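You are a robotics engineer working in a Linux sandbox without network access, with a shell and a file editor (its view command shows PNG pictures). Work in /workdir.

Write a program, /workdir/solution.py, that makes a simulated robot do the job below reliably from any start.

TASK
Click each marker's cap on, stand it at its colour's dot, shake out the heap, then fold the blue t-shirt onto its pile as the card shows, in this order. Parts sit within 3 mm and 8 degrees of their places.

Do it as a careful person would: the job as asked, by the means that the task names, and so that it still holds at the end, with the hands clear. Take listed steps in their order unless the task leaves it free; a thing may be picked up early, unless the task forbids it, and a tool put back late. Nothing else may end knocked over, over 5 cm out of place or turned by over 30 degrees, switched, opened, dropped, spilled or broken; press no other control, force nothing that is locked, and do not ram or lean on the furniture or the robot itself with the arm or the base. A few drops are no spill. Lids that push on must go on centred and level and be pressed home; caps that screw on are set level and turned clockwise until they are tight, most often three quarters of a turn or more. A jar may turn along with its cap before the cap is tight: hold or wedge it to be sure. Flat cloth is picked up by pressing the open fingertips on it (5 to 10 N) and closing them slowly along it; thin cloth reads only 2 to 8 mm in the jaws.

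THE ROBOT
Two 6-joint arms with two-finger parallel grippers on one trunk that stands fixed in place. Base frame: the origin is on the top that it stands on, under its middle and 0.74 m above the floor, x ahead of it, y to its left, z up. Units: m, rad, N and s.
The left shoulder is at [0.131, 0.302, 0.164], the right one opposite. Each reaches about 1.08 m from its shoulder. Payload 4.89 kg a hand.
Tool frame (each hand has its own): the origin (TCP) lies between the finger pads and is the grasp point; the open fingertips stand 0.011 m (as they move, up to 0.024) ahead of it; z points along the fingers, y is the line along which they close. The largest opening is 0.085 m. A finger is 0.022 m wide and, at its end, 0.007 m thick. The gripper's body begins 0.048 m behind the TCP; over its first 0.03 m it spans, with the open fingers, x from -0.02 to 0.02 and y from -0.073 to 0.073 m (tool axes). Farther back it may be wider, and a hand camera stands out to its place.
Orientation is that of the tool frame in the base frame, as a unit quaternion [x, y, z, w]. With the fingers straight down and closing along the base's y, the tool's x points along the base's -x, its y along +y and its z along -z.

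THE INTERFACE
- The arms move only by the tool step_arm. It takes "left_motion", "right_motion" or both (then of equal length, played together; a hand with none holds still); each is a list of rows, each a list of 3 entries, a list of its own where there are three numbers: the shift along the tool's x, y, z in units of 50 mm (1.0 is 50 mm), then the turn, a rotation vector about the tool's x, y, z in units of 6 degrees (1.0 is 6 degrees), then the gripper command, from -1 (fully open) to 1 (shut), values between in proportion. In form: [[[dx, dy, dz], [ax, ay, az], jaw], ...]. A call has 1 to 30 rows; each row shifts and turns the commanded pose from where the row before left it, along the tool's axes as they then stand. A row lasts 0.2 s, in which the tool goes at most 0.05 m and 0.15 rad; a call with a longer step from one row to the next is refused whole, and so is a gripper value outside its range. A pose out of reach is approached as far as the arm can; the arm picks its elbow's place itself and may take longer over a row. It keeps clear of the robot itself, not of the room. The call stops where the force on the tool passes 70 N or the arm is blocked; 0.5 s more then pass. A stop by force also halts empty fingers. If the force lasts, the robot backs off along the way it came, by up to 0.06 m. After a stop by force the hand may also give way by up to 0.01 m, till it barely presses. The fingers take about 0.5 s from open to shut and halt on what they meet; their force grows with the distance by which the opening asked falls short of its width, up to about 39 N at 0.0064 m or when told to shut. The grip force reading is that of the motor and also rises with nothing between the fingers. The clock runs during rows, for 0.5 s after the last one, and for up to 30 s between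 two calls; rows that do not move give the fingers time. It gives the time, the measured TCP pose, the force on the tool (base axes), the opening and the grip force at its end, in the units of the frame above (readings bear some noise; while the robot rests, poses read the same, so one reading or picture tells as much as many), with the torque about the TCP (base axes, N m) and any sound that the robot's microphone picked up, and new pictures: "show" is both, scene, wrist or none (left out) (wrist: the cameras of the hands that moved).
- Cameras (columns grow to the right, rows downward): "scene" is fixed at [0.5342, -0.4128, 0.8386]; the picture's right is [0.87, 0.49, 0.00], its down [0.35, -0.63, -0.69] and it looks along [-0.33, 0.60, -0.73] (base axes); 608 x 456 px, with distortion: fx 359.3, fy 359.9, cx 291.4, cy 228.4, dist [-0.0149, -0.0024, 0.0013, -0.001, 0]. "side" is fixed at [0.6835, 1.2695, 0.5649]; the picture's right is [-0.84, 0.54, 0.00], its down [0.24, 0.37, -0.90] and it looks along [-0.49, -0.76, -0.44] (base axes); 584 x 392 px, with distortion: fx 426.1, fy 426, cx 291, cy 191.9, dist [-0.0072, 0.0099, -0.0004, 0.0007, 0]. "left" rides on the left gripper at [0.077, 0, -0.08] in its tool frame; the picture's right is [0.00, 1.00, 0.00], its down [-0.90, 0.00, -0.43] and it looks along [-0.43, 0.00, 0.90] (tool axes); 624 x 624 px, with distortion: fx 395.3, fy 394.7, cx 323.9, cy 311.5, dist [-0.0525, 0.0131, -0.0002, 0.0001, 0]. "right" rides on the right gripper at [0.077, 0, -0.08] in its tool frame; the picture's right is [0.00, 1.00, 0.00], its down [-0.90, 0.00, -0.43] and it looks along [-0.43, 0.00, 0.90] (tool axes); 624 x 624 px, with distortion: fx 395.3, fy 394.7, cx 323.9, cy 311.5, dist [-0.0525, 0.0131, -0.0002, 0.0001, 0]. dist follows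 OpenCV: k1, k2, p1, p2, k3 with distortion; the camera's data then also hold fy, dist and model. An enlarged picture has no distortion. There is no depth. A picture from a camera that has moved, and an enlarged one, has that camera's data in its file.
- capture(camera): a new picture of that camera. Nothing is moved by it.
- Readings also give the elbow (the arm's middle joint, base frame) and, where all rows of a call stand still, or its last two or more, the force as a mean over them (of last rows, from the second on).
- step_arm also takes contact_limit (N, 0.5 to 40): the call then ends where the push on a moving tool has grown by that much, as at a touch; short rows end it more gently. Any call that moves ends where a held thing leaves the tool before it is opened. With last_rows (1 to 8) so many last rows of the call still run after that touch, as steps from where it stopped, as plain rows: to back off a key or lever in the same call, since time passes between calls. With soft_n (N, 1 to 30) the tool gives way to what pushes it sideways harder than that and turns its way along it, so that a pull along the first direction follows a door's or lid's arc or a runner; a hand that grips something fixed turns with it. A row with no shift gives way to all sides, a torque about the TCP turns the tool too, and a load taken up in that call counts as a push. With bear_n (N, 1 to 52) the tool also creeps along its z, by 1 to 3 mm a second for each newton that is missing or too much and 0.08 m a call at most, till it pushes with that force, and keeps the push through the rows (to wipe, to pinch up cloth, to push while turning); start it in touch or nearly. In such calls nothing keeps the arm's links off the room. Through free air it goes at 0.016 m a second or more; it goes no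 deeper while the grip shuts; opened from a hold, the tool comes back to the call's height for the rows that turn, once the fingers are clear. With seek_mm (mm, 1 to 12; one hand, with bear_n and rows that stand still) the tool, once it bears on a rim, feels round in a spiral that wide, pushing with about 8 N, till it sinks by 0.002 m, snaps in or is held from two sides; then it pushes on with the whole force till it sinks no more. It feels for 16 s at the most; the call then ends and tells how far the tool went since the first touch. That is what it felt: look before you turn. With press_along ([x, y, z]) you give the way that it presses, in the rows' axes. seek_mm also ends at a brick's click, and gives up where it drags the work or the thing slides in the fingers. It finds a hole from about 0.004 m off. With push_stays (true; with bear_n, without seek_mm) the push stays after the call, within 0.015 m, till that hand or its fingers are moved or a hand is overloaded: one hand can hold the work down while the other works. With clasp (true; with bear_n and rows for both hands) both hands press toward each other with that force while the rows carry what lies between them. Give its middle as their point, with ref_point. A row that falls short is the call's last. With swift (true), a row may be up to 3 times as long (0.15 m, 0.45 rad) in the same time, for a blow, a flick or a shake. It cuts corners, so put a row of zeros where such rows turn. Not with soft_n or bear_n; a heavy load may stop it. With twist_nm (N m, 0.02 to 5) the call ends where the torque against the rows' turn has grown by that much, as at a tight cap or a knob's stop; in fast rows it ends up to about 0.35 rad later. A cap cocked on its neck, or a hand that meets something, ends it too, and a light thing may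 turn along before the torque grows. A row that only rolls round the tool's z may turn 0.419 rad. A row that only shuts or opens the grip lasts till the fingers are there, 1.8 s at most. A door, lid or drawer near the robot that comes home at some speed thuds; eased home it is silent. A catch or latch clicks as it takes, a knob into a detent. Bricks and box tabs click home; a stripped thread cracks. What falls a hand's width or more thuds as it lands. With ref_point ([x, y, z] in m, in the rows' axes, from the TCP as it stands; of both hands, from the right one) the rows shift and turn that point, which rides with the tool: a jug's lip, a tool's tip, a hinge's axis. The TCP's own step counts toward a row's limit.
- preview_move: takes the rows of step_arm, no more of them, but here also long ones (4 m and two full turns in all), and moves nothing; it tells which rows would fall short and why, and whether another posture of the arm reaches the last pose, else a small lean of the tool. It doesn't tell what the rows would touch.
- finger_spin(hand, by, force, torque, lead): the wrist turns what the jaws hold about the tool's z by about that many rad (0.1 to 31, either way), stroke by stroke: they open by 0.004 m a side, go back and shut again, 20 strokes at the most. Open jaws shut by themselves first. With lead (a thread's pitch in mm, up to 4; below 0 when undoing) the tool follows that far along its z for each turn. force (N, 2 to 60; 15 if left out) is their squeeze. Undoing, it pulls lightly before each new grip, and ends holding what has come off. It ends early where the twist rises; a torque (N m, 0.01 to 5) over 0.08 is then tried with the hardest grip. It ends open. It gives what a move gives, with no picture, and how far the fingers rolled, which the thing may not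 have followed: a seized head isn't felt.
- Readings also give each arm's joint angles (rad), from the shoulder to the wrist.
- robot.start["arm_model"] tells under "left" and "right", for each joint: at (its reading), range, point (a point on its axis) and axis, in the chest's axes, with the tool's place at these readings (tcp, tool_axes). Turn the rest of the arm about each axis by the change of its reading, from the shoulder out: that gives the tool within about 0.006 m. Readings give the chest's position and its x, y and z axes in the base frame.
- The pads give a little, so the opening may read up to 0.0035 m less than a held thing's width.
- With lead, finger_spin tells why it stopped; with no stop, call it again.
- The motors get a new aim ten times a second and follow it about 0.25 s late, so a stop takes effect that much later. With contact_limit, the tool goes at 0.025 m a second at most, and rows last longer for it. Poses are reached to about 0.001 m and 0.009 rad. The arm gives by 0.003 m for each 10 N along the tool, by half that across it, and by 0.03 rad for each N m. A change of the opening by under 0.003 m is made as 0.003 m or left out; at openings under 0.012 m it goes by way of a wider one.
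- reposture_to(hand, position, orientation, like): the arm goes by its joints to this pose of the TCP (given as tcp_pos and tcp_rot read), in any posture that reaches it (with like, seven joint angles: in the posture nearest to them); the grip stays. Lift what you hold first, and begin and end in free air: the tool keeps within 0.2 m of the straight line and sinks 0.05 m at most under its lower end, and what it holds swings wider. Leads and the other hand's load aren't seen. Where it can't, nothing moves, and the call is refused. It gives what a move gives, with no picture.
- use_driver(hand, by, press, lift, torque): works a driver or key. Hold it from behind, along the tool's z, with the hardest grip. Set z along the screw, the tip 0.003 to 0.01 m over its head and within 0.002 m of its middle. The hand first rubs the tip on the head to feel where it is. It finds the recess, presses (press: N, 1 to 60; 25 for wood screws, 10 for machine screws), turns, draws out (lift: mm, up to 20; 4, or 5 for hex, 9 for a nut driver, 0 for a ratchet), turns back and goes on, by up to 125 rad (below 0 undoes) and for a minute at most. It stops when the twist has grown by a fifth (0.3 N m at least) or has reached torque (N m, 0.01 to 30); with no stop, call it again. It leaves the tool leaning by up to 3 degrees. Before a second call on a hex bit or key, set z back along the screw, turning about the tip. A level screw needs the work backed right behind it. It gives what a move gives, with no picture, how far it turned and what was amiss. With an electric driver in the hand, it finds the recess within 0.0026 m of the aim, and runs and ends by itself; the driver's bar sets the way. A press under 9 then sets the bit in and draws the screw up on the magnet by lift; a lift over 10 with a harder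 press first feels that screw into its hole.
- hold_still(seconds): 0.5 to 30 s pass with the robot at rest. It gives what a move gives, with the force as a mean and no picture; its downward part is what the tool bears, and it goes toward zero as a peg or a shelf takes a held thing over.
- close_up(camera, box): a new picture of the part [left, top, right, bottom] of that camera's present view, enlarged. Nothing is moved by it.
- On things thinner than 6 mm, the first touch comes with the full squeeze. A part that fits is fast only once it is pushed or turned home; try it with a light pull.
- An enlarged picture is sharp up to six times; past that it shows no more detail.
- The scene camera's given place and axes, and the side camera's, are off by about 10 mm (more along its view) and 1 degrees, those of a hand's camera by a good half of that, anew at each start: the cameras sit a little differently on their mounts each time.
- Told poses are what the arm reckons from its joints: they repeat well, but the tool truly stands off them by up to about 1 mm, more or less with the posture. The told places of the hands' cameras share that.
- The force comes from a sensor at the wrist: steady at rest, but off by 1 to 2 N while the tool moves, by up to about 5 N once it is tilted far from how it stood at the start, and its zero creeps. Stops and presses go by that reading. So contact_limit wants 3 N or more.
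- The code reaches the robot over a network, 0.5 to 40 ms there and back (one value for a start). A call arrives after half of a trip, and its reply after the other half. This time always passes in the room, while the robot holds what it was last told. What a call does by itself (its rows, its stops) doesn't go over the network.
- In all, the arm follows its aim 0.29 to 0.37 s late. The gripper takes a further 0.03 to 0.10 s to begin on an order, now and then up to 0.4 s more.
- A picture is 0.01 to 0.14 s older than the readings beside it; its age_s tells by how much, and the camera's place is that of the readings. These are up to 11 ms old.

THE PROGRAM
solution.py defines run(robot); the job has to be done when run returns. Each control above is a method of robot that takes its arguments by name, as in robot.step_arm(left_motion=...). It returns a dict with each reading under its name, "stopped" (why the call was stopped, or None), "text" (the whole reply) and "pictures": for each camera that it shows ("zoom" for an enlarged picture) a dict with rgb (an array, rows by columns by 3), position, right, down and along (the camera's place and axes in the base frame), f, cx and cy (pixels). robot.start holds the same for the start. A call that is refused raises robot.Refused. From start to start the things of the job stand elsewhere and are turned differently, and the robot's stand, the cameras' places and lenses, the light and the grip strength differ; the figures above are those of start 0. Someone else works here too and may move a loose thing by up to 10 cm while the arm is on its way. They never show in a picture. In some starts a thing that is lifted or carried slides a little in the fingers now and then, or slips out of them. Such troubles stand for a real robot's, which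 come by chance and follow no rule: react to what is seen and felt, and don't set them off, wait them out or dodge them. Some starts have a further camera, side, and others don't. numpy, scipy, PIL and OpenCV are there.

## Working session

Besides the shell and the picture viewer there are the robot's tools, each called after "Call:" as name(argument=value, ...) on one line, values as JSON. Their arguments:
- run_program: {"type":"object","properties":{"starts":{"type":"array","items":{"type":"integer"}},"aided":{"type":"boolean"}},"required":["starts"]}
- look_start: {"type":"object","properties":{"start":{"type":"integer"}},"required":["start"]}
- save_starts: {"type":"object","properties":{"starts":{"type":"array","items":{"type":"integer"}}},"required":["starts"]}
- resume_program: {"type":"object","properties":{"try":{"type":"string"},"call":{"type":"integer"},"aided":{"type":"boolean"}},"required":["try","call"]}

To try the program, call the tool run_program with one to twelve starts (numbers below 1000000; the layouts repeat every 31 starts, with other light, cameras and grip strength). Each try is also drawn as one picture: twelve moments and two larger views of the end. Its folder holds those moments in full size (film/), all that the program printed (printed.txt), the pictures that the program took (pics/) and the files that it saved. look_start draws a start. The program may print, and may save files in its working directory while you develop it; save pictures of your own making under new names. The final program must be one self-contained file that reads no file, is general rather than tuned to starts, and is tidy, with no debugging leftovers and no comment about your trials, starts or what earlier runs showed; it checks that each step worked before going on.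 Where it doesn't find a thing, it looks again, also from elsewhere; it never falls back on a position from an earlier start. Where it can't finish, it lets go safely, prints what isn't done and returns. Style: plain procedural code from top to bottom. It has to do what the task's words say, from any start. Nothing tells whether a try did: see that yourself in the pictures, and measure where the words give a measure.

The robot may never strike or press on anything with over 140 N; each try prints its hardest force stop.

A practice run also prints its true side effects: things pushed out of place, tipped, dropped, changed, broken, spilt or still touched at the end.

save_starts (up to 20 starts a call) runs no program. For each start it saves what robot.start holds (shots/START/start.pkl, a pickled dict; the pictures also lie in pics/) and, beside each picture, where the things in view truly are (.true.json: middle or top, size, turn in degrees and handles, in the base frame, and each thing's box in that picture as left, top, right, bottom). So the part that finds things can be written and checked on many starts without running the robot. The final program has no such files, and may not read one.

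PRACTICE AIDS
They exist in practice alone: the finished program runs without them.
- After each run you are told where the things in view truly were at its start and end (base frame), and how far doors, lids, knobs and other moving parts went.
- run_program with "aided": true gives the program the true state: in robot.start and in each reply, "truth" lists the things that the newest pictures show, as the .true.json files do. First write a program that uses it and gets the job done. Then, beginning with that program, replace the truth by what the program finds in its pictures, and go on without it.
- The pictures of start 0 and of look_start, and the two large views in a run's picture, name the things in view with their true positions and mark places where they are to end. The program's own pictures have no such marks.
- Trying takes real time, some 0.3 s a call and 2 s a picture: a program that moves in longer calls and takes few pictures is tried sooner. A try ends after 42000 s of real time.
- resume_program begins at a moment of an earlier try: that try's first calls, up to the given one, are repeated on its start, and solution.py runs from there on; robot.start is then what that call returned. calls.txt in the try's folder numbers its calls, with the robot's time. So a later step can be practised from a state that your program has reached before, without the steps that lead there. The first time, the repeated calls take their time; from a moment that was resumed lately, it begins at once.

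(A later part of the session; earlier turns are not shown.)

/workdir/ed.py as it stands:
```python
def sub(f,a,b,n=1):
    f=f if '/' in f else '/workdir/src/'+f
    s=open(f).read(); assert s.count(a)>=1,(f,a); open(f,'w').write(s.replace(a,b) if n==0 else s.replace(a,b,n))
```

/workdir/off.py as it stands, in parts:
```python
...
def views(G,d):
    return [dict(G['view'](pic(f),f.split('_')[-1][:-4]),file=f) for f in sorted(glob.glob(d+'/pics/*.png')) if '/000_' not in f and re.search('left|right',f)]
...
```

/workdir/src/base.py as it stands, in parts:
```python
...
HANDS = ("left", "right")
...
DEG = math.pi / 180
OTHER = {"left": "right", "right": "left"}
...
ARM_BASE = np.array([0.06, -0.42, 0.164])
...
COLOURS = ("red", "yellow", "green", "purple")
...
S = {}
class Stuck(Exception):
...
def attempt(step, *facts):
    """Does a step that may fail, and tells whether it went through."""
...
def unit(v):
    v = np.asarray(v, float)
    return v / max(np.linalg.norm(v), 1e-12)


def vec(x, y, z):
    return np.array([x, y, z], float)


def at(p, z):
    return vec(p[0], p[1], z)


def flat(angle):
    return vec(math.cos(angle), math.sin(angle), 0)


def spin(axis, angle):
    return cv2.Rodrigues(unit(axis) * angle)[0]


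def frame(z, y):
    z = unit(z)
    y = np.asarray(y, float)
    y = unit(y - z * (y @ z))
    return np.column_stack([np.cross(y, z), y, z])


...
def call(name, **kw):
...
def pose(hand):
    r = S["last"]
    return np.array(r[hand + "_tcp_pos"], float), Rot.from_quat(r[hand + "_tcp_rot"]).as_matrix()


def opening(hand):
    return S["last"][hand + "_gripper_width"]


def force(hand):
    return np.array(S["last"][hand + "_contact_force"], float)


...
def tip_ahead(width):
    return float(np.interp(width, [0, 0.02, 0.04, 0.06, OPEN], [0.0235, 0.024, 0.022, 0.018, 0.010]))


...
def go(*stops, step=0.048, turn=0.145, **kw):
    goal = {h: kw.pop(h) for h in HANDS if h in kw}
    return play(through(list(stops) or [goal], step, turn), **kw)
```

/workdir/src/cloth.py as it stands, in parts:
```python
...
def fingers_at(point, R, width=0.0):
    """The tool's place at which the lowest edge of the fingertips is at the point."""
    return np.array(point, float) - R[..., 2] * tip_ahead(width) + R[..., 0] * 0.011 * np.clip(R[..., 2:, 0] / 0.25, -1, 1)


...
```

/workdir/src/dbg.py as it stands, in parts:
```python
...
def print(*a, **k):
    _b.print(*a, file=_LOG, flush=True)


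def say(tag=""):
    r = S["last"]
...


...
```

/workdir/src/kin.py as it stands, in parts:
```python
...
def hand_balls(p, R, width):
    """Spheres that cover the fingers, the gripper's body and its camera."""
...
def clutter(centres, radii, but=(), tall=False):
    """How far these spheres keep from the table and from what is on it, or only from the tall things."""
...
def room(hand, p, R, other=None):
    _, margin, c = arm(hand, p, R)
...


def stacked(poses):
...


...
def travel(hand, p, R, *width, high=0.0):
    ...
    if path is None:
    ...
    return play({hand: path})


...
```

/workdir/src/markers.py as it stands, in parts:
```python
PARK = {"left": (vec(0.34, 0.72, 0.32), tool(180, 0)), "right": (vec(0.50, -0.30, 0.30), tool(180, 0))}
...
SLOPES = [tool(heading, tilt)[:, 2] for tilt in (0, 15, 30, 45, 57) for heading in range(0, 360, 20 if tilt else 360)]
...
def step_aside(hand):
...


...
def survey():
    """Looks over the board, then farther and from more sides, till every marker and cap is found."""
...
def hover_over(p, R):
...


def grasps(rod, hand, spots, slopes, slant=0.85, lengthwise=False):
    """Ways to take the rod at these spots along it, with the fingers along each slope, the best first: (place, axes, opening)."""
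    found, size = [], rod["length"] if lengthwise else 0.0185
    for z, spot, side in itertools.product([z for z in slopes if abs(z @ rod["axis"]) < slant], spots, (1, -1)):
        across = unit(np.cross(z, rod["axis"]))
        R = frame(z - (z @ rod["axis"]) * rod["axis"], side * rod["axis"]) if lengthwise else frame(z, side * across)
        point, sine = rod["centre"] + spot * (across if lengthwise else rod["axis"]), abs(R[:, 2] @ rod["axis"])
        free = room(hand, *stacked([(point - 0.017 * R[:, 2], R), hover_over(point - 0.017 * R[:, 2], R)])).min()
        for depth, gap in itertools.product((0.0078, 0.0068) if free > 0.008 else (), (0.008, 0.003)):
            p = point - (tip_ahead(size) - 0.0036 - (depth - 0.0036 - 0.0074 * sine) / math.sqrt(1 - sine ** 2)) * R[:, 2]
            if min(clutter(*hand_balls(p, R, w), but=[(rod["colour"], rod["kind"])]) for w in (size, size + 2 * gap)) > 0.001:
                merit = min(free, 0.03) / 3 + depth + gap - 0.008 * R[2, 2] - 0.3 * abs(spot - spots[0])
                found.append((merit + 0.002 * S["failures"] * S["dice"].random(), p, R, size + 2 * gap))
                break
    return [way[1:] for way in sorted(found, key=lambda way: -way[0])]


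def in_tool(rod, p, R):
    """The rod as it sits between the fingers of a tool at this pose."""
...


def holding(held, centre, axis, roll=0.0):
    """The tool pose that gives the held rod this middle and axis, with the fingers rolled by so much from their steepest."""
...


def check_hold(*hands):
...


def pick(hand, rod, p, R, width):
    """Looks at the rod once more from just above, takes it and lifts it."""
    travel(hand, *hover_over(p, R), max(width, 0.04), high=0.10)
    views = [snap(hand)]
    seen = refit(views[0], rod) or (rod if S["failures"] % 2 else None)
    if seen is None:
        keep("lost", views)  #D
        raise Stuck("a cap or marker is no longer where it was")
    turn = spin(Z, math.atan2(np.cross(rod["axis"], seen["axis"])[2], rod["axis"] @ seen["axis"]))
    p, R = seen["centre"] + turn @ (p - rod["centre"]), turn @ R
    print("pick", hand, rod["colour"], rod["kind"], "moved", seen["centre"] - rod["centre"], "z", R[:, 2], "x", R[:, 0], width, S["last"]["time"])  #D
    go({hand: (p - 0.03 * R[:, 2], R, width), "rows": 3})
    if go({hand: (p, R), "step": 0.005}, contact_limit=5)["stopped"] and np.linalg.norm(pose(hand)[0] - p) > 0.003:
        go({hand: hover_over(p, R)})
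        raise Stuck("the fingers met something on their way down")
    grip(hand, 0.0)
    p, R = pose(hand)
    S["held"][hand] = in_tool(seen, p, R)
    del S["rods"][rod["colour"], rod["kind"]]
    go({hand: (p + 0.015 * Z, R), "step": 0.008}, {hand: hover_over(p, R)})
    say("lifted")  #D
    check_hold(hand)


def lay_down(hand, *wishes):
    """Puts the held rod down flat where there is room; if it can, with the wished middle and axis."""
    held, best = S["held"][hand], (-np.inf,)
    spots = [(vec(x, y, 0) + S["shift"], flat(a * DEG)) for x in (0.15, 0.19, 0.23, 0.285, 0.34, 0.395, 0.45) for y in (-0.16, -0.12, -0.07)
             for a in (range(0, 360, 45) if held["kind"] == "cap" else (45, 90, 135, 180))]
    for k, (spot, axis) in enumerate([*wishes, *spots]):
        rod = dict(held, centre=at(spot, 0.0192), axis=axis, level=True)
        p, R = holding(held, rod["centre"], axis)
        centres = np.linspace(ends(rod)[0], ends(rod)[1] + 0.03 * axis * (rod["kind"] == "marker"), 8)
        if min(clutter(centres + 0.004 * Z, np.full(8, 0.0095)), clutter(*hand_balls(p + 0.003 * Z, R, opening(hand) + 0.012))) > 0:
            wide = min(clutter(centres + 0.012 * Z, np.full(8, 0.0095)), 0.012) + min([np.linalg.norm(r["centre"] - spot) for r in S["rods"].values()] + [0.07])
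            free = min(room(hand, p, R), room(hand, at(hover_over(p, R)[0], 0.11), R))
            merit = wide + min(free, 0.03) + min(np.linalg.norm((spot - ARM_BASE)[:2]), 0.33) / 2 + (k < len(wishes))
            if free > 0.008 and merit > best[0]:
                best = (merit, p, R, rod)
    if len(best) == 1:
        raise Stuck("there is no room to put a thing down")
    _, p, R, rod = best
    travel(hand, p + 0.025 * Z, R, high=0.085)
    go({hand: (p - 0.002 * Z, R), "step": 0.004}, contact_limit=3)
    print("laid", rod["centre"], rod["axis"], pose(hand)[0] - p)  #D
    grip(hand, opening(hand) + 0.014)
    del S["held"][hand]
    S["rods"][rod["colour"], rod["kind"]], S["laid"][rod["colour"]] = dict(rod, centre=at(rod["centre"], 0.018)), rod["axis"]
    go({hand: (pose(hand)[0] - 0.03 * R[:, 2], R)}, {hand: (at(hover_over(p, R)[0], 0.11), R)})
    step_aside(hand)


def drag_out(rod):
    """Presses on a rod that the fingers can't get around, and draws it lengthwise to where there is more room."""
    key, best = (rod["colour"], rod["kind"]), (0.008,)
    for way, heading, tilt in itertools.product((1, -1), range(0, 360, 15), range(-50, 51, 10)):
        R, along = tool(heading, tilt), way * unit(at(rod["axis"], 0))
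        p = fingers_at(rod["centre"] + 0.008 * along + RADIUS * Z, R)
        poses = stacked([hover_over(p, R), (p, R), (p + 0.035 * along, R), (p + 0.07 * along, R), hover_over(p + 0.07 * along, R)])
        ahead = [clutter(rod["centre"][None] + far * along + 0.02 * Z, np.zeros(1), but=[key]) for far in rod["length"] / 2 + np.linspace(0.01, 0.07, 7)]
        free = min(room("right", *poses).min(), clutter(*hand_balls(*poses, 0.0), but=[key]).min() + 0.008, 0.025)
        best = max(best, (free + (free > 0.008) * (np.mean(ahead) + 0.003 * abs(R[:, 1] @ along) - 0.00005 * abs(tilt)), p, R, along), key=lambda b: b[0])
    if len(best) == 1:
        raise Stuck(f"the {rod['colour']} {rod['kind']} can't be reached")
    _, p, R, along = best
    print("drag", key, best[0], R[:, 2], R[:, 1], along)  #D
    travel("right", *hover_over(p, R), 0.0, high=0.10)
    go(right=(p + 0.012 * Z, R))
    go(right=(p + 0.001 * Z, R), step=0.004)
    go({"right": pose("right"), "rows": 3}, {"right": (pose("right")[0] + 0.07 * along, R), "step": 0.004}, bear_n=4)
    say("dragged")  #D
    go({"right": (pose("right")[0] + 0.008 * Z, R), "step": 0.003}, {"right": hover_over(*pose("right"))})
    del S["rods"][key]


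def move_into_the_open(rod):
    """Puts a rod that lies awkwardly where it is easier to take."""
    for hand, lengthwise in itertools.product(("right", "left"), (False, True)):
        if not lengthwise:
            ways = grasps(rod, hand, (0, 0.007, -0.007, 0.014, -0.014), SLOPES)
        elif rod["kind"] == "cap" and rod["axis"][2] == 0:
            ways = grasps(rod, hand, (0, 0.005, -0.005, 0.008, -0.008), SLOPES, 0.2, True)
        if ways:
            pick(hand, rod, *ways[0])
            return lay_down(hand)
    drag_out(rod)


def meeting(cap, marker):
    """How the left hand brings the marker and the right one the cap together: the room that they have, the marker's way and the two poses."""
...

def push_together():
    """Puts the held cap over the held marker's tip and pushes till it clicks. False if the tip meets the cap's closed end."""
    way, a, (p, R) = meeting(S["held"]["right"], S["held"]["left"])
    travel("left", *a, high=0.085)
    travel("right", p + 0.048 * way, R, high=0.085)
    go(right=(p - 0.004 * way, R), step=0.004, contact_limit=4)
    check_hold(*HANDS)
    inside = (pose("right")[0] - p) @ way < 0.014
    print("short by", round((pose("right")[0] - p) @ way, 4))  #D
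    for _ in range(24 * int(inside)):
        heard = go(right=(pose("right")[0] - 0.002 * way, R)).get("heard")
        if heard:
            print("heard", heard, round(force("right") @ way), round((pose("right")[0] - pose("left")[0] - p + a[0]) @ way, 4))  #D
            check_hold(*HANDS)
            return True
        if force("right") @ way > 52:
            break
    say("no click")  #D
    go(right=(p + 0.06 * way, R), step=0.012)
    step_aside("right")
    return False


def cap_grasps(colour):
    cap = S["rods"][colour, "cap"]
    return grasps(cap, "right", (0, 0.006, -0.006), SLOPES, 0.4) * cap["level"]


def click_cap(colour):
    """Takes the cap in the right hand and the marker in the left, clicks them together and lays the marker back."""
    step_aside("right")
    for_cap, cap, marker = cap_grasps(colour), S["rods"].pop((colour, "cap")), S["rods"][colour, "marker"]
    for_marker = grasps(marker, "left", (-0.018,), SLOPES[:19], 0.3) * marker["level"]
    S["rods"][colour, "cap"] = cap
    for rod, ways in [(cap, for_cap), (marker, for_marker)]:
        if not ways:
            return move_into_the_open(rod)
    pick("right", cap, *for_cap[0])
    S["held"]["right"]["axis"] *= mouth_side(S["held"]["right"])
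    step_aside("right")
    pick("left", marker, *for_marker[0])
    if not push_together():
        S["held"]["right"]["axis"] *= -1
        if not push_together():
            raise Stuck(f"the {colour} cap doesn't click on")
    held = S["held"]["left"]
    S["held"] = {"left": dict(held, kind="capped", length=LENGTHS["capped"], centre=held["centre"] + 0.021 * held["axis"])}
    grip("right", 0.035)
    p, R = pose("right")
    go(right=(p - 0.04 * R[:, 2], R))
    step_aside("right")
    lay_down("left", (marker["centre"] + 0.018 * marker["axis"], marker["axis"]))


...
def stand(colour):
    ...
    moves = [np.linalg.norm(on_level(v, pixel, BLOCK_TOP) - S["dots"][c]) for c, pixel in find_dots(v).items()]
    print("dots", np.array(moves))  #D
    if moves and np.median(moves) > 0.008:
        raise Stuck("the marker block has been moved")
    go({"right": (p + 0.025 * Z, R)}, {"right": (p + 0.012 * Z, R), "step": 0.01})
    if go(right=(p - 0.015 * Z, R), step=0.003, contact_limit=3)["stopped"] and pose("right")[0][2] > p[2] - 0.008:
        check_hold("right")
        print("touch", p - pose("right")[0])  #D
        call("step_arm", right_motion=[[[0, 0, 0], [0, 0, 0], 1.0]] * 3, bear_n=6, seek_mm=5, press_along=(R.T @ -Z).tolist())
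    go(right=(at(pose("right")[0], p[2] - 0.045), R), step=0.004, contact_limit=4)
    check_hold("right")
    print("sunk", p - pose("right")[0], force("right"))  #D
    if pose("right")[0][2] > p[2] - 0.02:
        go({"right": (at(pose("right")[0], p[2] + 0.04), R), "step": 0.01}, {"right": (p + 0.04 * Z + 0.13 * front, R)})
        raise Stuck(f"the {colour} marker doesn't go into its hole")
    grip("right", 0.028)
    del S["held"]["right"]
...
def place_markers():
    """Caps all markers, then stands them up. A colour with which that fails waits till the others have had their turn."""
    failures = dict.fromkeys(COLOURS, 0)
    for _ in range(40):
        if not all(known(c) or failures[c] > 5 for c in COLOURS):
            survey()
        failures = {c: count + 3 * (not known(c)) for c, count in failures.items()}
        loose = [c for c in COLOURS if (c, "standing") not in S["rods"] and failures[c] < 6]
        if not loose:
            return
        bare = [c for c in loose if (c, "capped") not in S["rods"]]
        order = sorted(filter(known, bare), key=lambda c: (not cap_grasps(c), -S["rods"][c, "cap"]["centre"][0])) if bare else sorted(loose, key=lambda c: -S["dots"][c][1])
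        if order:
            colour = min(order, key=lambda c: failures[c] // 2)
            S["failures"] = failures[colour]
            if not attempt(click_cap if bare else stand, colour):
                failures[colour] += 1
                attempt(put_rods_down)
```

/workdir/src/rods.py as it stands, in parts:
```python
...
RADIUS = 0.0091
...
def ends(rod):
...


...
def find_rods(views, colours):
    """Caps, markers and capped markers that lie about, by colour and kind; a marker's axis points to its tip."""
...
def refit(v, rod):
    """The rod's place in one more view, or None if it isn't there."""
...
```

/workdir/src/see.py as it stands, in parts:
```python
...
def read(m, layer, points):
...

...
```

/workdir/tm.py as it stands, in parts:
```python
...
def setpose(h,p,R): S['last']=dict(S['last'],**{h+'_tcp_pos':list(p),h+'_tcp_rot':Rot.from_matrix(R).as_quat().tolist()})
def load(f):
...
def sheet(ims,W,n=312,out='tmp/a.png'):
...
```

```bash
cd /workdir && sed -n 1,60p runs/071_start21/log.txt | grep -v "^   (" | cut -c1-230; ls runs/071_start21 | head -30; sed -n 1,5p runs/071_start21/calls.txt | cut -c1-300
```

```text
[survey] t=39.9 wall=70 | l [0.34, 0.72, 0.321] F[0.1, -0.4, 0.0] w0.0852 | r [0.279, -0.277, 0.17] F[1.4, 1.0, -0.6] w0.0852
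   truth survey {'corners': [[0.168, 0.824, -0.034], [0.13, 0.954, -0.033], [-0.018, 0.889, -0.03], [0.001, 0.742, -0.036]], 'top_z': 0.088, 'own_corners': [[0.064, 0.77, -0.038], [0.045, 0.846, -0.039], [0.166, 0.868, -0.039], [-
survey 4 
pick right green cap moved [-0.001 -0.     0.   ] z [-0.242  0.092 -0.966] x [ 0.756 -0.606 -0.247] 0.0345 54.9
[lifted] t=60.8 wall=94 | l [0.34, 0.72, 0.321] F[0.1, -0.4, -0.2] w0.0852 | r [0.208, -0.28, 0.11] F[0.8, 0.6, -0.9] w0.0188
[mouth] t=60.8 wall=95 | l [0.34, 0.72, 0.321] F[0.1, -0.4, -0.2] w0.0852 | r [0.208, -0.28, 0.11] F[0.8, 0.6, -0.9] w0.0188
   truth mouth {'corners': [[0.168, 0.824, -0.034], [0.13, 0.954, -0.033], [-0.018, 0.889, -0.03], [0.001, 0.742, -0.036]], 'top_z': 0.088, 'own_corners': [[0.064, 0.77, -0.038], [0.045, 0.846, -0.039], [0.166, 0.868, -0.039], [-0
mouth near
pick left green marker moved [ 0.    -0.001  0.   ] z [ 0.  0. -1.] x [0.006 1.    0.   ] 0.0345 72.6
[lifted] t=79.3 wall=114 | l [0.286, -0.256, 0.109] F[-0.3, -0.2, -0.3] w0.0188 | r [0.401, -0.4, 0.091] F[1.5, 0.5, -1.3] w0.0188
meeting 0.01463226571238787 [-1.  0.  0.] [ 0.001 -0.707 -0.707] [-0.253  0.684 -0.684]
short by 0.0015
   ## step_arm heard: snap 
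heard snap 19 0.0005
laid [ 0.286 -0.219  0.019] [0. 1. 0.] [ 0.    -0.    -0.001]
pick right red cap moved [-0.002  0.002  0.   ] z [-0.199 -0.165 -0.966] x [-0.56 -0.79  0.25] 0.0345 122.7
[lifted] t=128.5 wall=163 | l [0.356, 0.58, 0.093] F[-0.4, -0.5, -0.4] w0.0332 | r [0.204, -0.2, 0.11] F[0.9, -0.2, -0.9] w0.0184
[mouth] t=128.5 wall=163 | l [0.356, 0.58, 0.093] F[-0.4, -0.5, -0.4] w0.0332 | r [0.204, -0.2, 0.11] F[0.9, -0.2, -0.9] w0.0184
   truth mouth {'corners': [[0.168, 0.824, -0.034], [0.13, 0.954, -0.033], [-0.018, 0.889, -0.03], [0.001, 0.742, -0.036]], 'top_z': 0.088, 'own_corners': [[0.064, 0.77, -0.038], [0.045, 0.846, -0.039], [0.166, 0.868, -0.039], [-0
mouth near
pick left red marker moved [-0. -0.  0.] z [ 0.  0. -1.] x [0.001 1.    0.   ] 0.0345 135.8
[lifted] t=141.4 wall=177 | l [0.34, -0.256, 0.109] F[-0.3, 0.4, -0.8] w0.0188 | r [0.4, -0.4, 0.091] F[1.6, 1.0, -1.3] w0.0184
meeting 0.019939645584897726 [0.866 0.5   0.   ] [ 0.349 -0.615 -0.707] [-0.555  0.471 -0.686]
short by 0.0154
[no click] t=149.6 wall=186 | l [0.274, -0.234, 0.097] F[-0.6, -0.5, -1.0] w0.0188 | r [0.383, -0.201, 0.098] F[0.8, 1.8, -0.8] w0.0184
meeting 0.014515469323909867 [-0.5   -0.866  0.   ] [-0.61   0.358 -0.707] [ 0.471 -0.555 -0.686]
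short by 0.0314
[no click] t=166.8 wall=206 | l [0.385, -0.156, 0.096] F[0.1, 1.5, -0.1] w0.0180 | r [0.305, -0.245, 0.098] F[-0.8, -0.5, 0.5] w0.0184
STUCK the red cap doesn't click on ['click_cap'] 171.1
laid [ 0.34  -0.17   0.019] [-0. -1.  0.] [ 0.001 -0.    -0.001]
laid [ 0.23  -0.17   0.019] [-0.707  0.707  0.   ] [ 0.001  0.    -0.002]
[survey] t=214.8 wall=252 | l [0.341, 0.719, 0.321] F[-0.1, -0.3, -0.8] w0.0320 | r [0.277, -0.298, 0.17] F[1.2, 1.7, -1.1] w0.0852
   truth survey {'corners': [[0.168, 0.824, -0.034], [0.13, 0.954, -0.033], [-0.018, 0.889, -0.03], [0.001, 0.742, -0.036]], 'top_z': 0.088, 'own_corners': [[0.064, 0.77, -0.038], [0.045, 0.846, -0.039], [0.166, 0.868, -0.039], [-
survey 4 
block [ 0.04  -0.     0.036  0.175] 0.0005984675573273979
pick right red cap moved [-0.    -0.001  0.   ] z [ 0.  0. -1.] x [-0.003  1.     0.   ] 0.0345 233.2
[lifted] t=239.2 wall=276 | l [0.341, 0.719, 0.321] F[-0.3, -0.4, -0.7] w0.0320 | r [0.342, -0.17, 0.11] F[0.0, 0.6, -0.9] w0.0180
[mouth] t=239.2 wall=276 | l [0.341, 0.719, 0.321] F[-0.3, -0.4, -0.7] w0.0320 | r [0.342, -0.17, 0.11] F[0.0, 0.6, -0.9] w0.0180
   truth mouth {'corners': [[0.168, 0.824, -0.034], [0.13, 0.954, -0.033], [-0.018, 0.889, -0.03], [0.001, 0.742, -0.036]], 'top_z': 0.088, 'own_corners': [[0.064, 0.77, -0.038], [0.045, 0.846, -0.039], [0.166, 0.868, -0.039], [-0
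mouth near
pick left red marker moved [-0.    -0.001  0.   ] z [ 0.  0. -1.] x [-0.71   0.704  0.   ] 0.0345 248.4
[lifted] t=254.9 wall=293 | l [0.246, -0.179, 0.11] F[0.0, 0.2, -0.6] w0.0188 | r [0.401, -0.4, 0.09] F[1.6, 1.0, -1.1] w0.0180
meeting 0.01663649459032695 [-0. -1.  0.] [ 0.707 -0.004 -0.707] [-0.707 -0.003 -0.707]
short by 0.0158
[no click] t=266.1 wall=306 | l [0.328, -0.143, 0.097] F[1.1, 0.8, -1.2] w0.0188 | r [0.351, -0.247, 0.096] F[1.5, 1.2, -2.0] w0.0180
calls.txt
film
film.png
log.txt
pics
printed.txt
solution.py
v01_survey.pkl
v02_mouth.pkl
v03_mouth.pkl
v04_survey.pkl
v05_mouth.pkl
v06_survey.pkl
v07_mouth.pkl
v08_mouth.pkl
1 1.9 s step_arm
2 3.2 s step_arm
3 3.2 s capture
4 5.1 s step_arm
5 5.1 s capture
```

```bash
cd /workdir && cp src/markers.py src/markers_v2.py && cp src/rods.py src/rods_v2.py && cat ed.py && cat > t40.py <<'EOF'
from tm import *
import time
def grasps2(rod, hand, spots, slopes, slant, lengthwise, depths):
    found, size = [], rod["length"] if lengthwise else 0.0185
    for z, spot, side in itertools.product([z for z in slopes if abs(z @ rod["axis"]) < slant], spots, (1, -1)):
        across = unit(np.cross(z, rod["axis"]))
        R = frame(z - (z @ rod["axis"]) * rod["axis"], side * rod["axis"]) if lengthwise else frame(z, side * across)
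        point, sine = rod["centre"] + spot * (across if lengthwise else rod["axis"]), abs(R[:, 2] @ rod["axis"])
        free = room(hand, *stacked([(point - 0.017 * R[:, 2], R), hover_over(point - 0.017 * R[:, 2], R)])).min()
        for depth, gap in itertools.product(depths if free > 0.008 else (), (0.008, 0.003)):
            p = point - (tip_ahead(size) - 0.0036 - (depth - 0.0036 - 0.0074 * sine) / math.sqrt(1 - sine ** 2)) * R[:, 2]
            cl=min(clutter(*hand_balls(p, R, w), but=[(rod["colour"], rod["kind"])]) for w in (size, size + 2 * gap))
            if cl > 0.001:
                found.append((round(free,3),round(cl,4),spot,depth,gap,R[:,2].round(2).tolist(),(point-rod['centre']).round(3).tolist()))
                break
    return found
for n in (25,5,8):
    d=load(f'runs/071_start{n}/v01_survey.pkl')
    S['rods']={}
    S['rods']=find_rods(d['views'],COLOURS)
    rod=S['rods']['purple','cap']; S['rods']={k:r for k,r in S['rods'].items() if k[1]!='cap' or k[0]=='purple'}
    print(n,rod['centre'],rod['axis'])
    for hand in HANDS:
        setpose(OTHER[hand],*PARK[OTHER[hand]])
        for lw in (False,True):
            f=grasps2(rod,hand,(0,.005,-.005,.008,-.008,.011,-.011,.013,-.013) if lw else (0,.007,-.007,.014,-.014,.02,-.02),SLOPES,0.2 if lw else 0.85,lw,(0.0078,0.0068,0.004,0.001) if lw else (0.0078,0.0068,0.004))
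            print(' ',hand,lw,len(f))
            for x in sorted(f,key=lambda x:-(x[3]+x[4]-0.3*abs(x[2])))[:4]: print('     ',x)
EOF
python t40.py
```

```text
def sub(f,a,b,n=1):
    f=f if '/' in f else '/workdir/src/'+f
    s=open(f).read(); assert s.count(a)>=1,(f,a); open(f,'w').write(s.replace(a,b) if n==0 else s.replace(a,b,n))
25 [ 0.155 -0.339  0.009] [-0.853  0.521  0.   ]
  left False 0
  left True 0
  right False 0
  right True 1
      (np.float64(0.01), np.float64(0.001), -0.011, 0.004, 0.003, [-0.26, -0.43, -0.87], [-0.005, -0.008, 0.005])
5 [ 0.121 -0.235  0.009] [0.928 0.372 0.   ]
  left False 0
  left True 0
  right False 0
  right True 8
      (np.float64(0.037), np.float64(0.0011), 0.013, 0.0078, 0.008, [0.18, -0.46, -0.87], [0.004, -0.011, 0.006])
      (np.float64(0.037), np.float64(0.0011), 0.013, 0.0078, 0.008, [0.18, -0.46, -0.87], [0.004, -0.011, 0.006])
      (np.float64(0.036), np.float64(0.001), 0.013, 0.0078, 0.008, [0.18, -0.46, -0.87], [0.004, -0.01, 0.006])
      (np.float64(0.037), np.float64(0.001), 0.013, 0.0078, 0.008, [0.18, -0.46, -0.87], [0.004, -0.01, 0.006])
8 [ 0.064 -0.046  0.009] [0.029 1.    0.   ]
  left False 0
  left True 17
      (np.float64(0.01), np.float64(0.0013), 0, 0.004, 0.008, [-0.48, 0.01, -0.88], [0.0, 0.0, 0.0])
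      (np.float64(0.022), np.float64(0.0013), 0, 0.004, 0.008, [-0.48, 0.01, -0.88], [0.0, 0.0, 0.0])
      (np.float64(0.012), np.float64(0.0014), 0, 0.004, 0.008, [-0.5, 0.01, -0.87], [0.0, 0.0, 0.0])
      (np.float64(0.024), np.float64(0.0014), 0, 0.004, 0.008, [-0.5, 0.01, -0.87], [0.0, 0.0, 0.0])
  right False 0
  right True 17
      (np.float64(0.01), np.float64(0.0013), 0, 0.004, 0.008, [-0.48, 0.01, -0.88], [0.0, 0.0, 0.0])
      (np.float64(0.022), np.float64(0.0013), 0, 0.004, 0.008, [-0.48, 0.01, -0.88], [0.0, 0.0, 0.0])
      (np.float64(0.012), np.float64(0.0014), 0, 0.004, 0.008, [-0.5, 0.01, -0.87], [0.0, 0.0, 0.0])
      (np.float64(0.024), np.float64(0.0014), 0, 0.004, 0.008, [-0.5, 0.01, -0.87], [0.0, 0.0, 0.0])
```

```bash
cd /workdir && python - <<'EOF'
src=open('t40.py').read().split("for n in")[0]
exec(src)
for n in (25,5,15,16):
    d=load(f'runs/071_start{n}/v01_survey.pkl')
    S['rods']={}
    S['rods']=find_rods(d['views'],COLOURS)
    rod=S['rods']['purple','cap']; S['rods']={k:r for k,r in S['rods'].items() if k[1]!='cap' or k[0]=='purple'}
    T={t['name']:t for v in d['views'] for t in v['truth']}
    print(n,rod['centre'],rod['axis'],S['shift'],T['purple marker cap']['centre'],T['class board'])
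    for hand in ('right',):
        setpose(OTHER[hand],*PARK[OTHER[hand]])
        sl=[spin(rod['axis'],t*DEG)@-Z for t in range(-55,56,5)]
        f=grasps2(rod,hand,(0,.005,-.005,.008,-.008,.011,-.011,.013,-.013),sl,0.2,True,(0.0078,0.0068,0.004,0.002,0))
        print(' ',hand,len(f))
        for x in sorted(f,key=lambda x:-(x[3]+x[4]/2-0.6*abs(x[2])))[:8]: print('     ',x)
EOF
```

```text
25 [ 0.155 -0.339  0.009] [-0.853  0.521  0.   ] [-0.  -0.1  0. ] [0.155, -0.34, 0.009] {'name': 'class board', 'centre': [0.285, -0.102, 0.011], 'size': [0.43, 0.4, 0.021], 'yaw': 90.0, 'tilt': 0, 'foot_top_z': [0.0, 0.021]}
  right 4
      (np.float64(0.01), np.float64(0.001), -0.011, 0.004, 0.003, [-0.26, -0.43, -0.87], [-0.005, -0.008, 0.006])
      (np.float64(0.019), np.float64(0.0017), -0.013, 0.004, 0.003, [-0.3, -0.49, -0.82], [-0.006, -0.009, 0.007])
      (np.float64(0.02), np.float64(0.0012), -0.011, 0.002, 0.003, [-0.3, -0.49, -0.82], [-0.005, -0.008, 0.006])
      (np.float64(0.015), np.float64(0.0018), -0.013, 0.002, 0.003, [-0.34, -0.55, -0.77], [-0.005, -0.008, 0.008])
5 [ 0.121 -0.235  0.009] [0.928 0.372 0.   ] [ 0. -0.  0.] [0.121, -0.235, 0.01] {'name': 'class board', 'centre': [0.285, -0.002, 0.011], 'size': [0.43, 0.4, 0.021], 'yaw': 90.0, 'tilt': 0, 'foot_top_z': [0.0, 0.021]}
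  right 10
      (np.float64(0.02), np.float64(0.0019), 0.013, 0.0078, 0.008, [0.16, -0.39, -0.91], [0.004, -0.011, 0.005])
      (np.float64(0.02), np.float64(0.0019), 0.013, 0.0078, 0.008, [0.16, -0.39, -0.91], [0.004, -0.011, 0.005])
      (np.float64(0.022), np.float64(0.0013), 0.011, 0.0078, 0.003, [0.16, -0.39, -0.91], [0.004, -0.009, 0.005])
      (np.float64(0.022), np.float64(0.0013), 0.011, 0.0078, 0.003, [0.16, -0.39, -0.91], [0.004, -0.009, 0.005])
      (np.float64(0.036), np.float64(0.0021), 0.013, 0.0078, 0.003, [0.19, -0.46, -0.87], [0.004, -0.01, 0.006])
      (np.float64(0.036), np.float64(0.0021), 0.013, 0.0078, 0.003, [0.19, -0.46, -0.87], [0.004, -0.01, 0.006])
      (np.float64(0.017), np.float64(0.001), 0.013, 0.0068, 0.003, [0.21, -0.53, -0.82], [0.004, -0.01, 0.007])
      (np.float64(0.017), np.float64(0.001), 0.013, 0.0068, 0.003, [0.21, -0.53, -0.82], [0.004, -0.01, 0.007])
15 [ 0.121 -0.236  0.009] [0.902 0.433 0.   ] [-0. -0.  0.] [0.121, -0.236, 0.01] {'name': 'class board', 'centre': [0.285, -0.002, 0.011], 'size': [0.43, 0.4, 0.021], 'yaw': 90.0, 'tilt': 0, 'foot_top_z': [0.0, 0.021]}
  right 10
      (np.float64(0.013), np.float64(0.0011), 0.013, 0.0078, 0.008, [0.18, -0.38, -0.91], [0.005, -0.011, 0.005])
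      (np.float64(0.013), np.float64(0.0011), 0.013, 0.0078, 0.008, [0.18, -0.38, -0.91], [0.005, -0.011, 0.005])
      (np.float64(0.036), np.float64(0.0014), 0.013, 0.0078, 0.003, [0.22, -0.45, -0.87], [0.005, -0.01, 0.007])
      (np.float64(0.036), np.float64(0.0014), 0.013, 0.0078, 0.003, [0.22, -0.45, -0.87], [0.005, -0.01, 0.007])
      (np.float64(0.016), np.float64(0.0016), 0.011, 0.004, 0.003, [0.18, -0.38, -0.91], [0.004, -0.009, 0.005])
      (np.float64(0.016), np.float64(0.0016), 0.011, 0.004, 0.003, [0.18, -0.38, -0.91], [0.004, -0.009, 0.005])
      (np.float64(0.016), np.float64(0.0014), 0.013, 0.004, 0.003, [0.25, -0.52, -0.82], [0.005, -0.01, 0.007])
      (np.float64(0.016), np.float64(0.0014), 0.013, 0.004, 0.003, [0.25, -0.52, -0.82], [0.005, -0.01, 0.007])
16 [ 0.122 -0.236  0.009] [0.919 0.395 0.   ] [-0.  0.  0.] [0.123, -0.235, 0.01] {'name': 'class board', 'centre': [0.285, -0.002, 0.011], 'size': [0.43, 0.4, 0.021], 'yaw': 90.0, 'tilt': 0, 'foot_top_z': [0.0, 0.021]}
  right 10
      (np.float64(0.018), np.float64(0.0017), 0.013, 0.0078, 0.008, [0.17, -0.39, -0.91], [0.005, -0.011, 0.005])
      (np.float64(0.018), np.float64(0.0017), 0.013, 0.0078, 0.008, [0.17, -0.39, -0.91], [0.005, -0.011, 0.005])
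      (np.float64(0.02), np.float64(0.0012), 0.011, 0.0078, 0.003, [0.17, -0.39, -0.91], [0.004, -0.009, 0.005])
      (np.float64(0.02), np.float64(0.0012), 0.011, 0.0078, 0.003, [0.17, -0.39, -0.91], [0.004, -0.009, 0.005])
      (np.float64(0.036), np.float64(0.002), 0.013, 0.0078, 0.003, [0.2, -0.46, -0.87], [0.004, -0.01, 0.006])
      (np.float64(0.036), np.float64(0.002), 0.013, 0.0078, 0.003, [0.2, -0.46, -0.87], [0.004, -0.01, 0.006])
      (np.float64(0.017), np.float64(0.0017), 0.013, 0.004, 0.003, [0.23, -0.53, -0.82], [0.004, -0.01, 0.007])
      (np.float64(0.017), np.float64(0.0017), 0.013, 0.004, 0.003, [0.23, -0.53, -0.82], [0.004, -0.01, 0.007])
```

```bash
cd /workdir && grep -B6 "no free way" runs/071_start3/log.txt | grep -v "truth\|^   (" | cut -c1-250; grep -A3 "^stand purple" runs/071_start3/log.txt | tail -4 | cut -c1-250; python - <<'EOF'
import re,glob
for d in sorted(glob.glob('/workdir/runs/071*')):
    L=open(d+'/calls.txt').read().splitlines()
    print(d[-8:],len(L),end='; ')
EOF
```

```text
laid [ 0.182 -0.108  0.019] [-1.     0.004  0.   ] [ 0.001 -0.001 -0.001]
[slid] t=470.6 wall=506 | l [-0.101, 0.898, 0.3] F[0.9, 0.2, 0.4] w0.0853 | r [0.179, 0.057, 0.032] F[2.1, 2.3, -0.7] w0.0679
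block [-0.213  0.465  1.045  0.522] 0.00023675776517015357
stand purple 0.02969778270826025 180
pick right purple capped moved [ 0.001 -0.001  0.   ] z [ 0.5   -0.002 -0.866] x [-0.866  0.003 -0.5  ] 0.0345 481.7
[lifted] t=487.4 wall=522 | l [-0.101, 0.898, 0.3] F[1.0, 0.0, 0.4] w0.0853 | r [0.136, -0.11, 0.104] F[-2.6, -0.4, -0.7] w0.0188
STUCK the right arm finds no free way ['stand', 'travel'] 487.4
--
dots [0.001]
sunk [ 0.    -0.     0.035] [4.8 3.6 0.2]
stands red 1.0 ([0.171, 0.075, 0.083], 0) ([0.18, 0.134, 0.029], 0) [0.171 0.074 0.049]
stand purple 0.024614505557390122 195
pick right purple capped moved [ 0.001 -0.001  0.   ] z [ 0.5   -0.005 -0.866] x [-0.866  0.008 -0.5  ] 0.0345 614.6
[lifted] t=620.3 wall=654 | l [-0.1, 0.9, 0.3] F[0.2, 0.6, 0.2] w0.0853 | r [0.152, -0.108, 0.105] F[-2.7, -0.7, -0.6] w0.0188
STUCK the right arm finds no free way ['stand', 'travel'] 620.3
--
block [-0.574  0.411 -0.3    0.456] 0.0001554921865386527
stand purple 0.02579536061156315 195
pick right purple capped moved [ 0.001 -0.001  0.   ] z [ 0.5   -0.008 -0.866] x [-0.866  0.014 -0.5  ] 0.0345 661.8
[lifted] t=667.8 wall=700 | l [-0.099, 0.9, 0.301] F[0.2, 0.7, -0.2] w0.0853 | r [0.191, -0.11, 0.104] F[-2.6, -0.8, -0.3] w0.0188
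STUCK the right arm finds no free way ['stand', 'travel'] 667.8
stand purple 0.0250256218140571 195
pick right purple capped moved [0.001 0.    0.   ] z [ 0.342 -0.004 -0.94 ] x [-0.94   0.01  -0.342] 0.0345 709.3
[lifted] t=715.0 wall=743 | l [-0.1, 0.899, 0.298] F[0.4, 0.2, 0.0] w0.0853 | r [0.217, -0.111, 0.109] F[-1.2, 0.2, -0.9] w0.0188
[carry] t=722.3 wall=752 | l [-0.101, 0.899, 0.298] F[0.2, 0.0, -0.5] w0.0853 | r [0.32, 0.197, 0.167] F[2.6, 0.1, -2.2] w0.0188
_start14 250; _start15 453; _start16 277; _start21 679; _start23 385; _start25 356; _start28 361; _start29 331; 1_start3 423; 1_start5 289; 1_start8 298; 1_start9 293; 
```

```bash
cd /workdir && python - <<'EOF'
from ed import sub
m='markers.py'
sub(m,'''        for depth, gap in itertools.product((0.0078, 0.0068) if free > 0.008 else (), (0.008, 0.003)):''',
'''        for depth, gap in itertools.product((0.0078, 0.0068, 0.004, 0.002)[:2 + 2 * lengthwise] if free > 0.008 else (), (0.008, 0.003)):''')
sub(m,'''depth + gap - 0.008 * R[2, 2] - 0.3 * abs(spot - spots[0])''','''depth + 0.7 * gap - 0.008 * R[2, 2] - (0.3 + 0.4 * lengthwise) * abs(spot - spots[0])''')
sub(m,'''            ways = grasps(rod, hand, (0, 0.005, -0.005, 0.008, -0.008), SLOPES, 0.2, True)''',
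'''            slopes = [spin(rod["axis"], tilt * DEG) @ -Z for tilt in range(-50, 51, 5)]
            ways = grasps(rod, hand, np.array([0, 5, -5, 8, -8, 11, -11, 13, -13]) / 1000, slopes, lengthwise=True)''')
s=open('src/markers.py').read()
a=s.index('def lay_down'); b=s.index('    if len(best) == 1:\n        raise Stuck("there is no room to put')
s=s[:a]+'''def lay_down(hand):
    """Puts the held rod down flat where there is room: a marker in the row of markers, a cap between that and the robot."""
    held, best = S["held"][hand], (-np.inf,)
    if held["kind"] == "cap":
        spots = itertools.product((0.15, 0.19, 0.23), (-0.16, -0.13, -0.10, -0.07), range(0, 360, 45))
    else:
        spots = itertools.product(np.arange(0.23, 0.46, 0.0275), [held["length"] / 2 - 0.19], [90])
    for x, y, angle in spots:
        rod = {key: held[key] for key in ("colour", "kind", "length")} | {"centre": vec(x, y, 0.0192) + S["shift"], "axis": flat(angle * DEG), "level": True}
        p, R = holding(held, rod["centre"], rod["axis"])
        centres = np.linspace(ends(rod)[0], ends(rod)[1] + 0.03 * rod["axis"] * (rod["kind"] == "marker"), 8)
        if min(clutter(centres + 0.004 * Z, np.full(8, 0.0095)), clutter(*hand_balls(p + 0.003 * Z, R, opening(hand) + 0.012))) > 0:
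            wide = min([np.linalg.norm(r["centre"] - centres, axis=1).min() for r in S["rods"].values()] + [0.055])
            free = min(room(hand, p, R), room(hand, at(hover_over(p, R)[0], 0.11), R))
            merit = wide + min(free, 0.03) + min(np.linalg.norm((rod["centre"] - ARM_BASE)[:2]), 0.31) / 2 - 0.05 * abs(x + S["shift"][0] - held["from"][0])
            if free > 0.008:
                best = max(best, (merit + 0.005 * S["failures"] * S["dice"].random(), p, R, rod), key=lambda b: b[0])
'''+s[b:]
open('src/markers.py','w').write(s)
sub(m,'''    S["rods"][rod["colour"], rod["kind"]], S["laid"][rod["colour"]] = dict(rod, centre=at(rod["centre"], 0.018)), rod["axis"]''',
'''    S["rods"][rod["colour"], rod["kind"]] = dict(rod, centre=at(rod["centre"], 0.018))''')
sub(m,'''    S["held"][hand] = in_tool(seen, p, R)''','''    S["held"][hand] = in_tool(seen, p, R) | {"from": seen["centre"]}''')
sub(m,'''    lay_down("left", (marker["centre"] + 0.018 * marker["axis"], marker["axis"]))''','''    lay_down("left")''')
sub(m,'''p = fingers_at(rod["centre"] + 0.008 * along + RADIUS * Z, R)''','''p = fingers_at(rod["centre"] - 0.008 * along + RADIUS * Z, R)''')
sub(m,'''(np.mean(ahead) + 0.003 * abs(R[:, 1] @ along) - 0.00005 * abs(tilt))''','''(np.mean(ahead) - 0.0001 * abs(tilt * R[:, 1] @ along) + 0.003 * S["dice"].random())''')
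s=open('src/markers.py').read()
a=s.index('def push_together'); b=s.index('def cap_grasps')
s=s[:a]+'''def feel_for_hole(way, push, wide):
    call("step_arm", right_motion=[[[0, 0, 0], [0, 0, 0], 1.0]] * 3, bear_n=push, seek_mm=wide, press_along=(pose("right")[1].T @ way).tolist())


def push_together():
    """Puts the held cap over the held marker's tip and pushes till it clicks. False if the tip meets the cap's closed end."""
    way, a, (p, R) = meeting(S["held"]["right"], S["held"]["left"])

    def short():
        return (pose("right")[0] - p - pose("left")[0] + a[0]) @ way

    travel("left", *a, high=0.085)
    p = p + V.get("off", 0) * unit(np.cross(way, S["dice"].normal(size=3)))  #D
    travel("right", p + 0.048 * way, R, high=0.085)
    for _ in range(5):
        before = short()
        if before < 0.04:
            feel_for_hole(-way, 8, 3)
            print("felt", round(short(), 4), (pose("right")[0] - p - short() * way) * 1000, S["last"]["time"])  #D
        go(right=(pose("right")[0] - (short() + 0.004) * way, R), step=0.004, contact_limit=4)
        check_hold(*HANDS)
        print("short by", round(short(), 4), force("right") @ way)  #D
        if not 0.005 < short() < before - 0.003:
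            break
    for step in np.linspace(0.002, 0.0035, 16 * (short() < 0.012)):
        heard = go(right=(pose("right")[0] - step * way, R)).get("heard")
        if heard:
            print("heard", heard, round(force("right") @ way), round(short(), 4))  #D
            check_hold(*HANDS)
            return True
        if force("right") @ way > 52:
            break
    say("no click")  #D
    go({"right": (pose("right")[0] + 0.02 * way, R), "step": 0.006}, {"right": (p + 0.06 * way, R), "step": 0.012})
    step_aside("right")
    return False


'''+s[b:]
open('src/markers.py','w').write(s)
sub(m,'''        call("step_arm", right_motion=[[[0, 0, 0], [0, 0, 0], 1.0]] * 3, bear_n=6, seek_mm=5, press_along=(R.T @ -Z).tolist())''','''        feel_for_hole(-Z, 6, 5)''')
sub(m,'''            if not attempt(click_cap if bare else stand, colour):
                failures[colour] += 1
                attempt(put_rods_down)''','''            if not attempt(click_cap if bare else stand, colour):
                attempt(put_rods_down)
            failures[colour] = (failures[colour] + 1) * ((colour, "capped" if bare else "standing") not in S["rods"])''')
sub(m,'''failures[c] > 5''','''failures[c] > 8''')
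sub(m,'''failures[c] < 6]''','''failures[c] < 9]''')
sub(m,'''failures[c] // 2)''','''failures[c] // 3)''')
sub(m,'''    for _ in range(40):''','''    for _ in range(60):''')
sub(m,'''    seen = refit(views[0], rod) or (rod if S["failures"] % 2 else None)''','''    seen = refit(views[0], rod) or (rod if "miss" in rod and S["failures"] % 2 else None)''')
EOF
grep -n '"laid"' src/*.py | grep -v _v
```

```text
src/g2.py:72:    film("laid", FILM)
src/markers.py:240:    print("laid", rod["centre"], rod["axis"], pose(hand)[0] - p)  #D
src/rods.py:75:    if rod["kind"] == "capped" and rod["axis"] @ S["laid"].get(rod["colour"], Y) < 0:
src/x5.py:98:    go({"left": ([0.36 + dx, 0.76 + dy, 0.50], tool(90, 10))}, {"left": ([0.36 + dx, 0.55 + dy, 0.20], RL)}, {"left": ([0.36 + dx, 0.27 + dy, 0.04], RL)}); say("laid")
src/x5.py:127:        say("laid")
src/z1.py:47:    carry({"left": [at(a, L + 0.02), at(a + 0.10 * way, L - 0.06), at(a + 0.40 * way, max(0.05, L - 0.33))]}); say("laid")
```

```bash
cd /workdir && ls runs/071_start25/*.pkl | tail -8 && python - <<'EOF'
from tm import *
d=load(sorted(glob.glob('runs/071_start25/v*survey.pkl'))[2])
ims=[(v['rgb'],str(i)) for i,v in enumerate(d['views'])]
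sheet([ims[0],ims[2]],2,624)
EOF
```

```text
runs/071_start25/v10_survey.pkl
runs/071_start25/v11_survey.pkl
runs/071_start25/v12_survey.pkl
runs/071_start25/v13_lost.pkl
runs/071_start25/v14_survey.pkl
runs/071_start25/v15_carry.pkl
runs/071_start25/v16_carry.pkl
runs/071_start25/v17_carry.pkl
```

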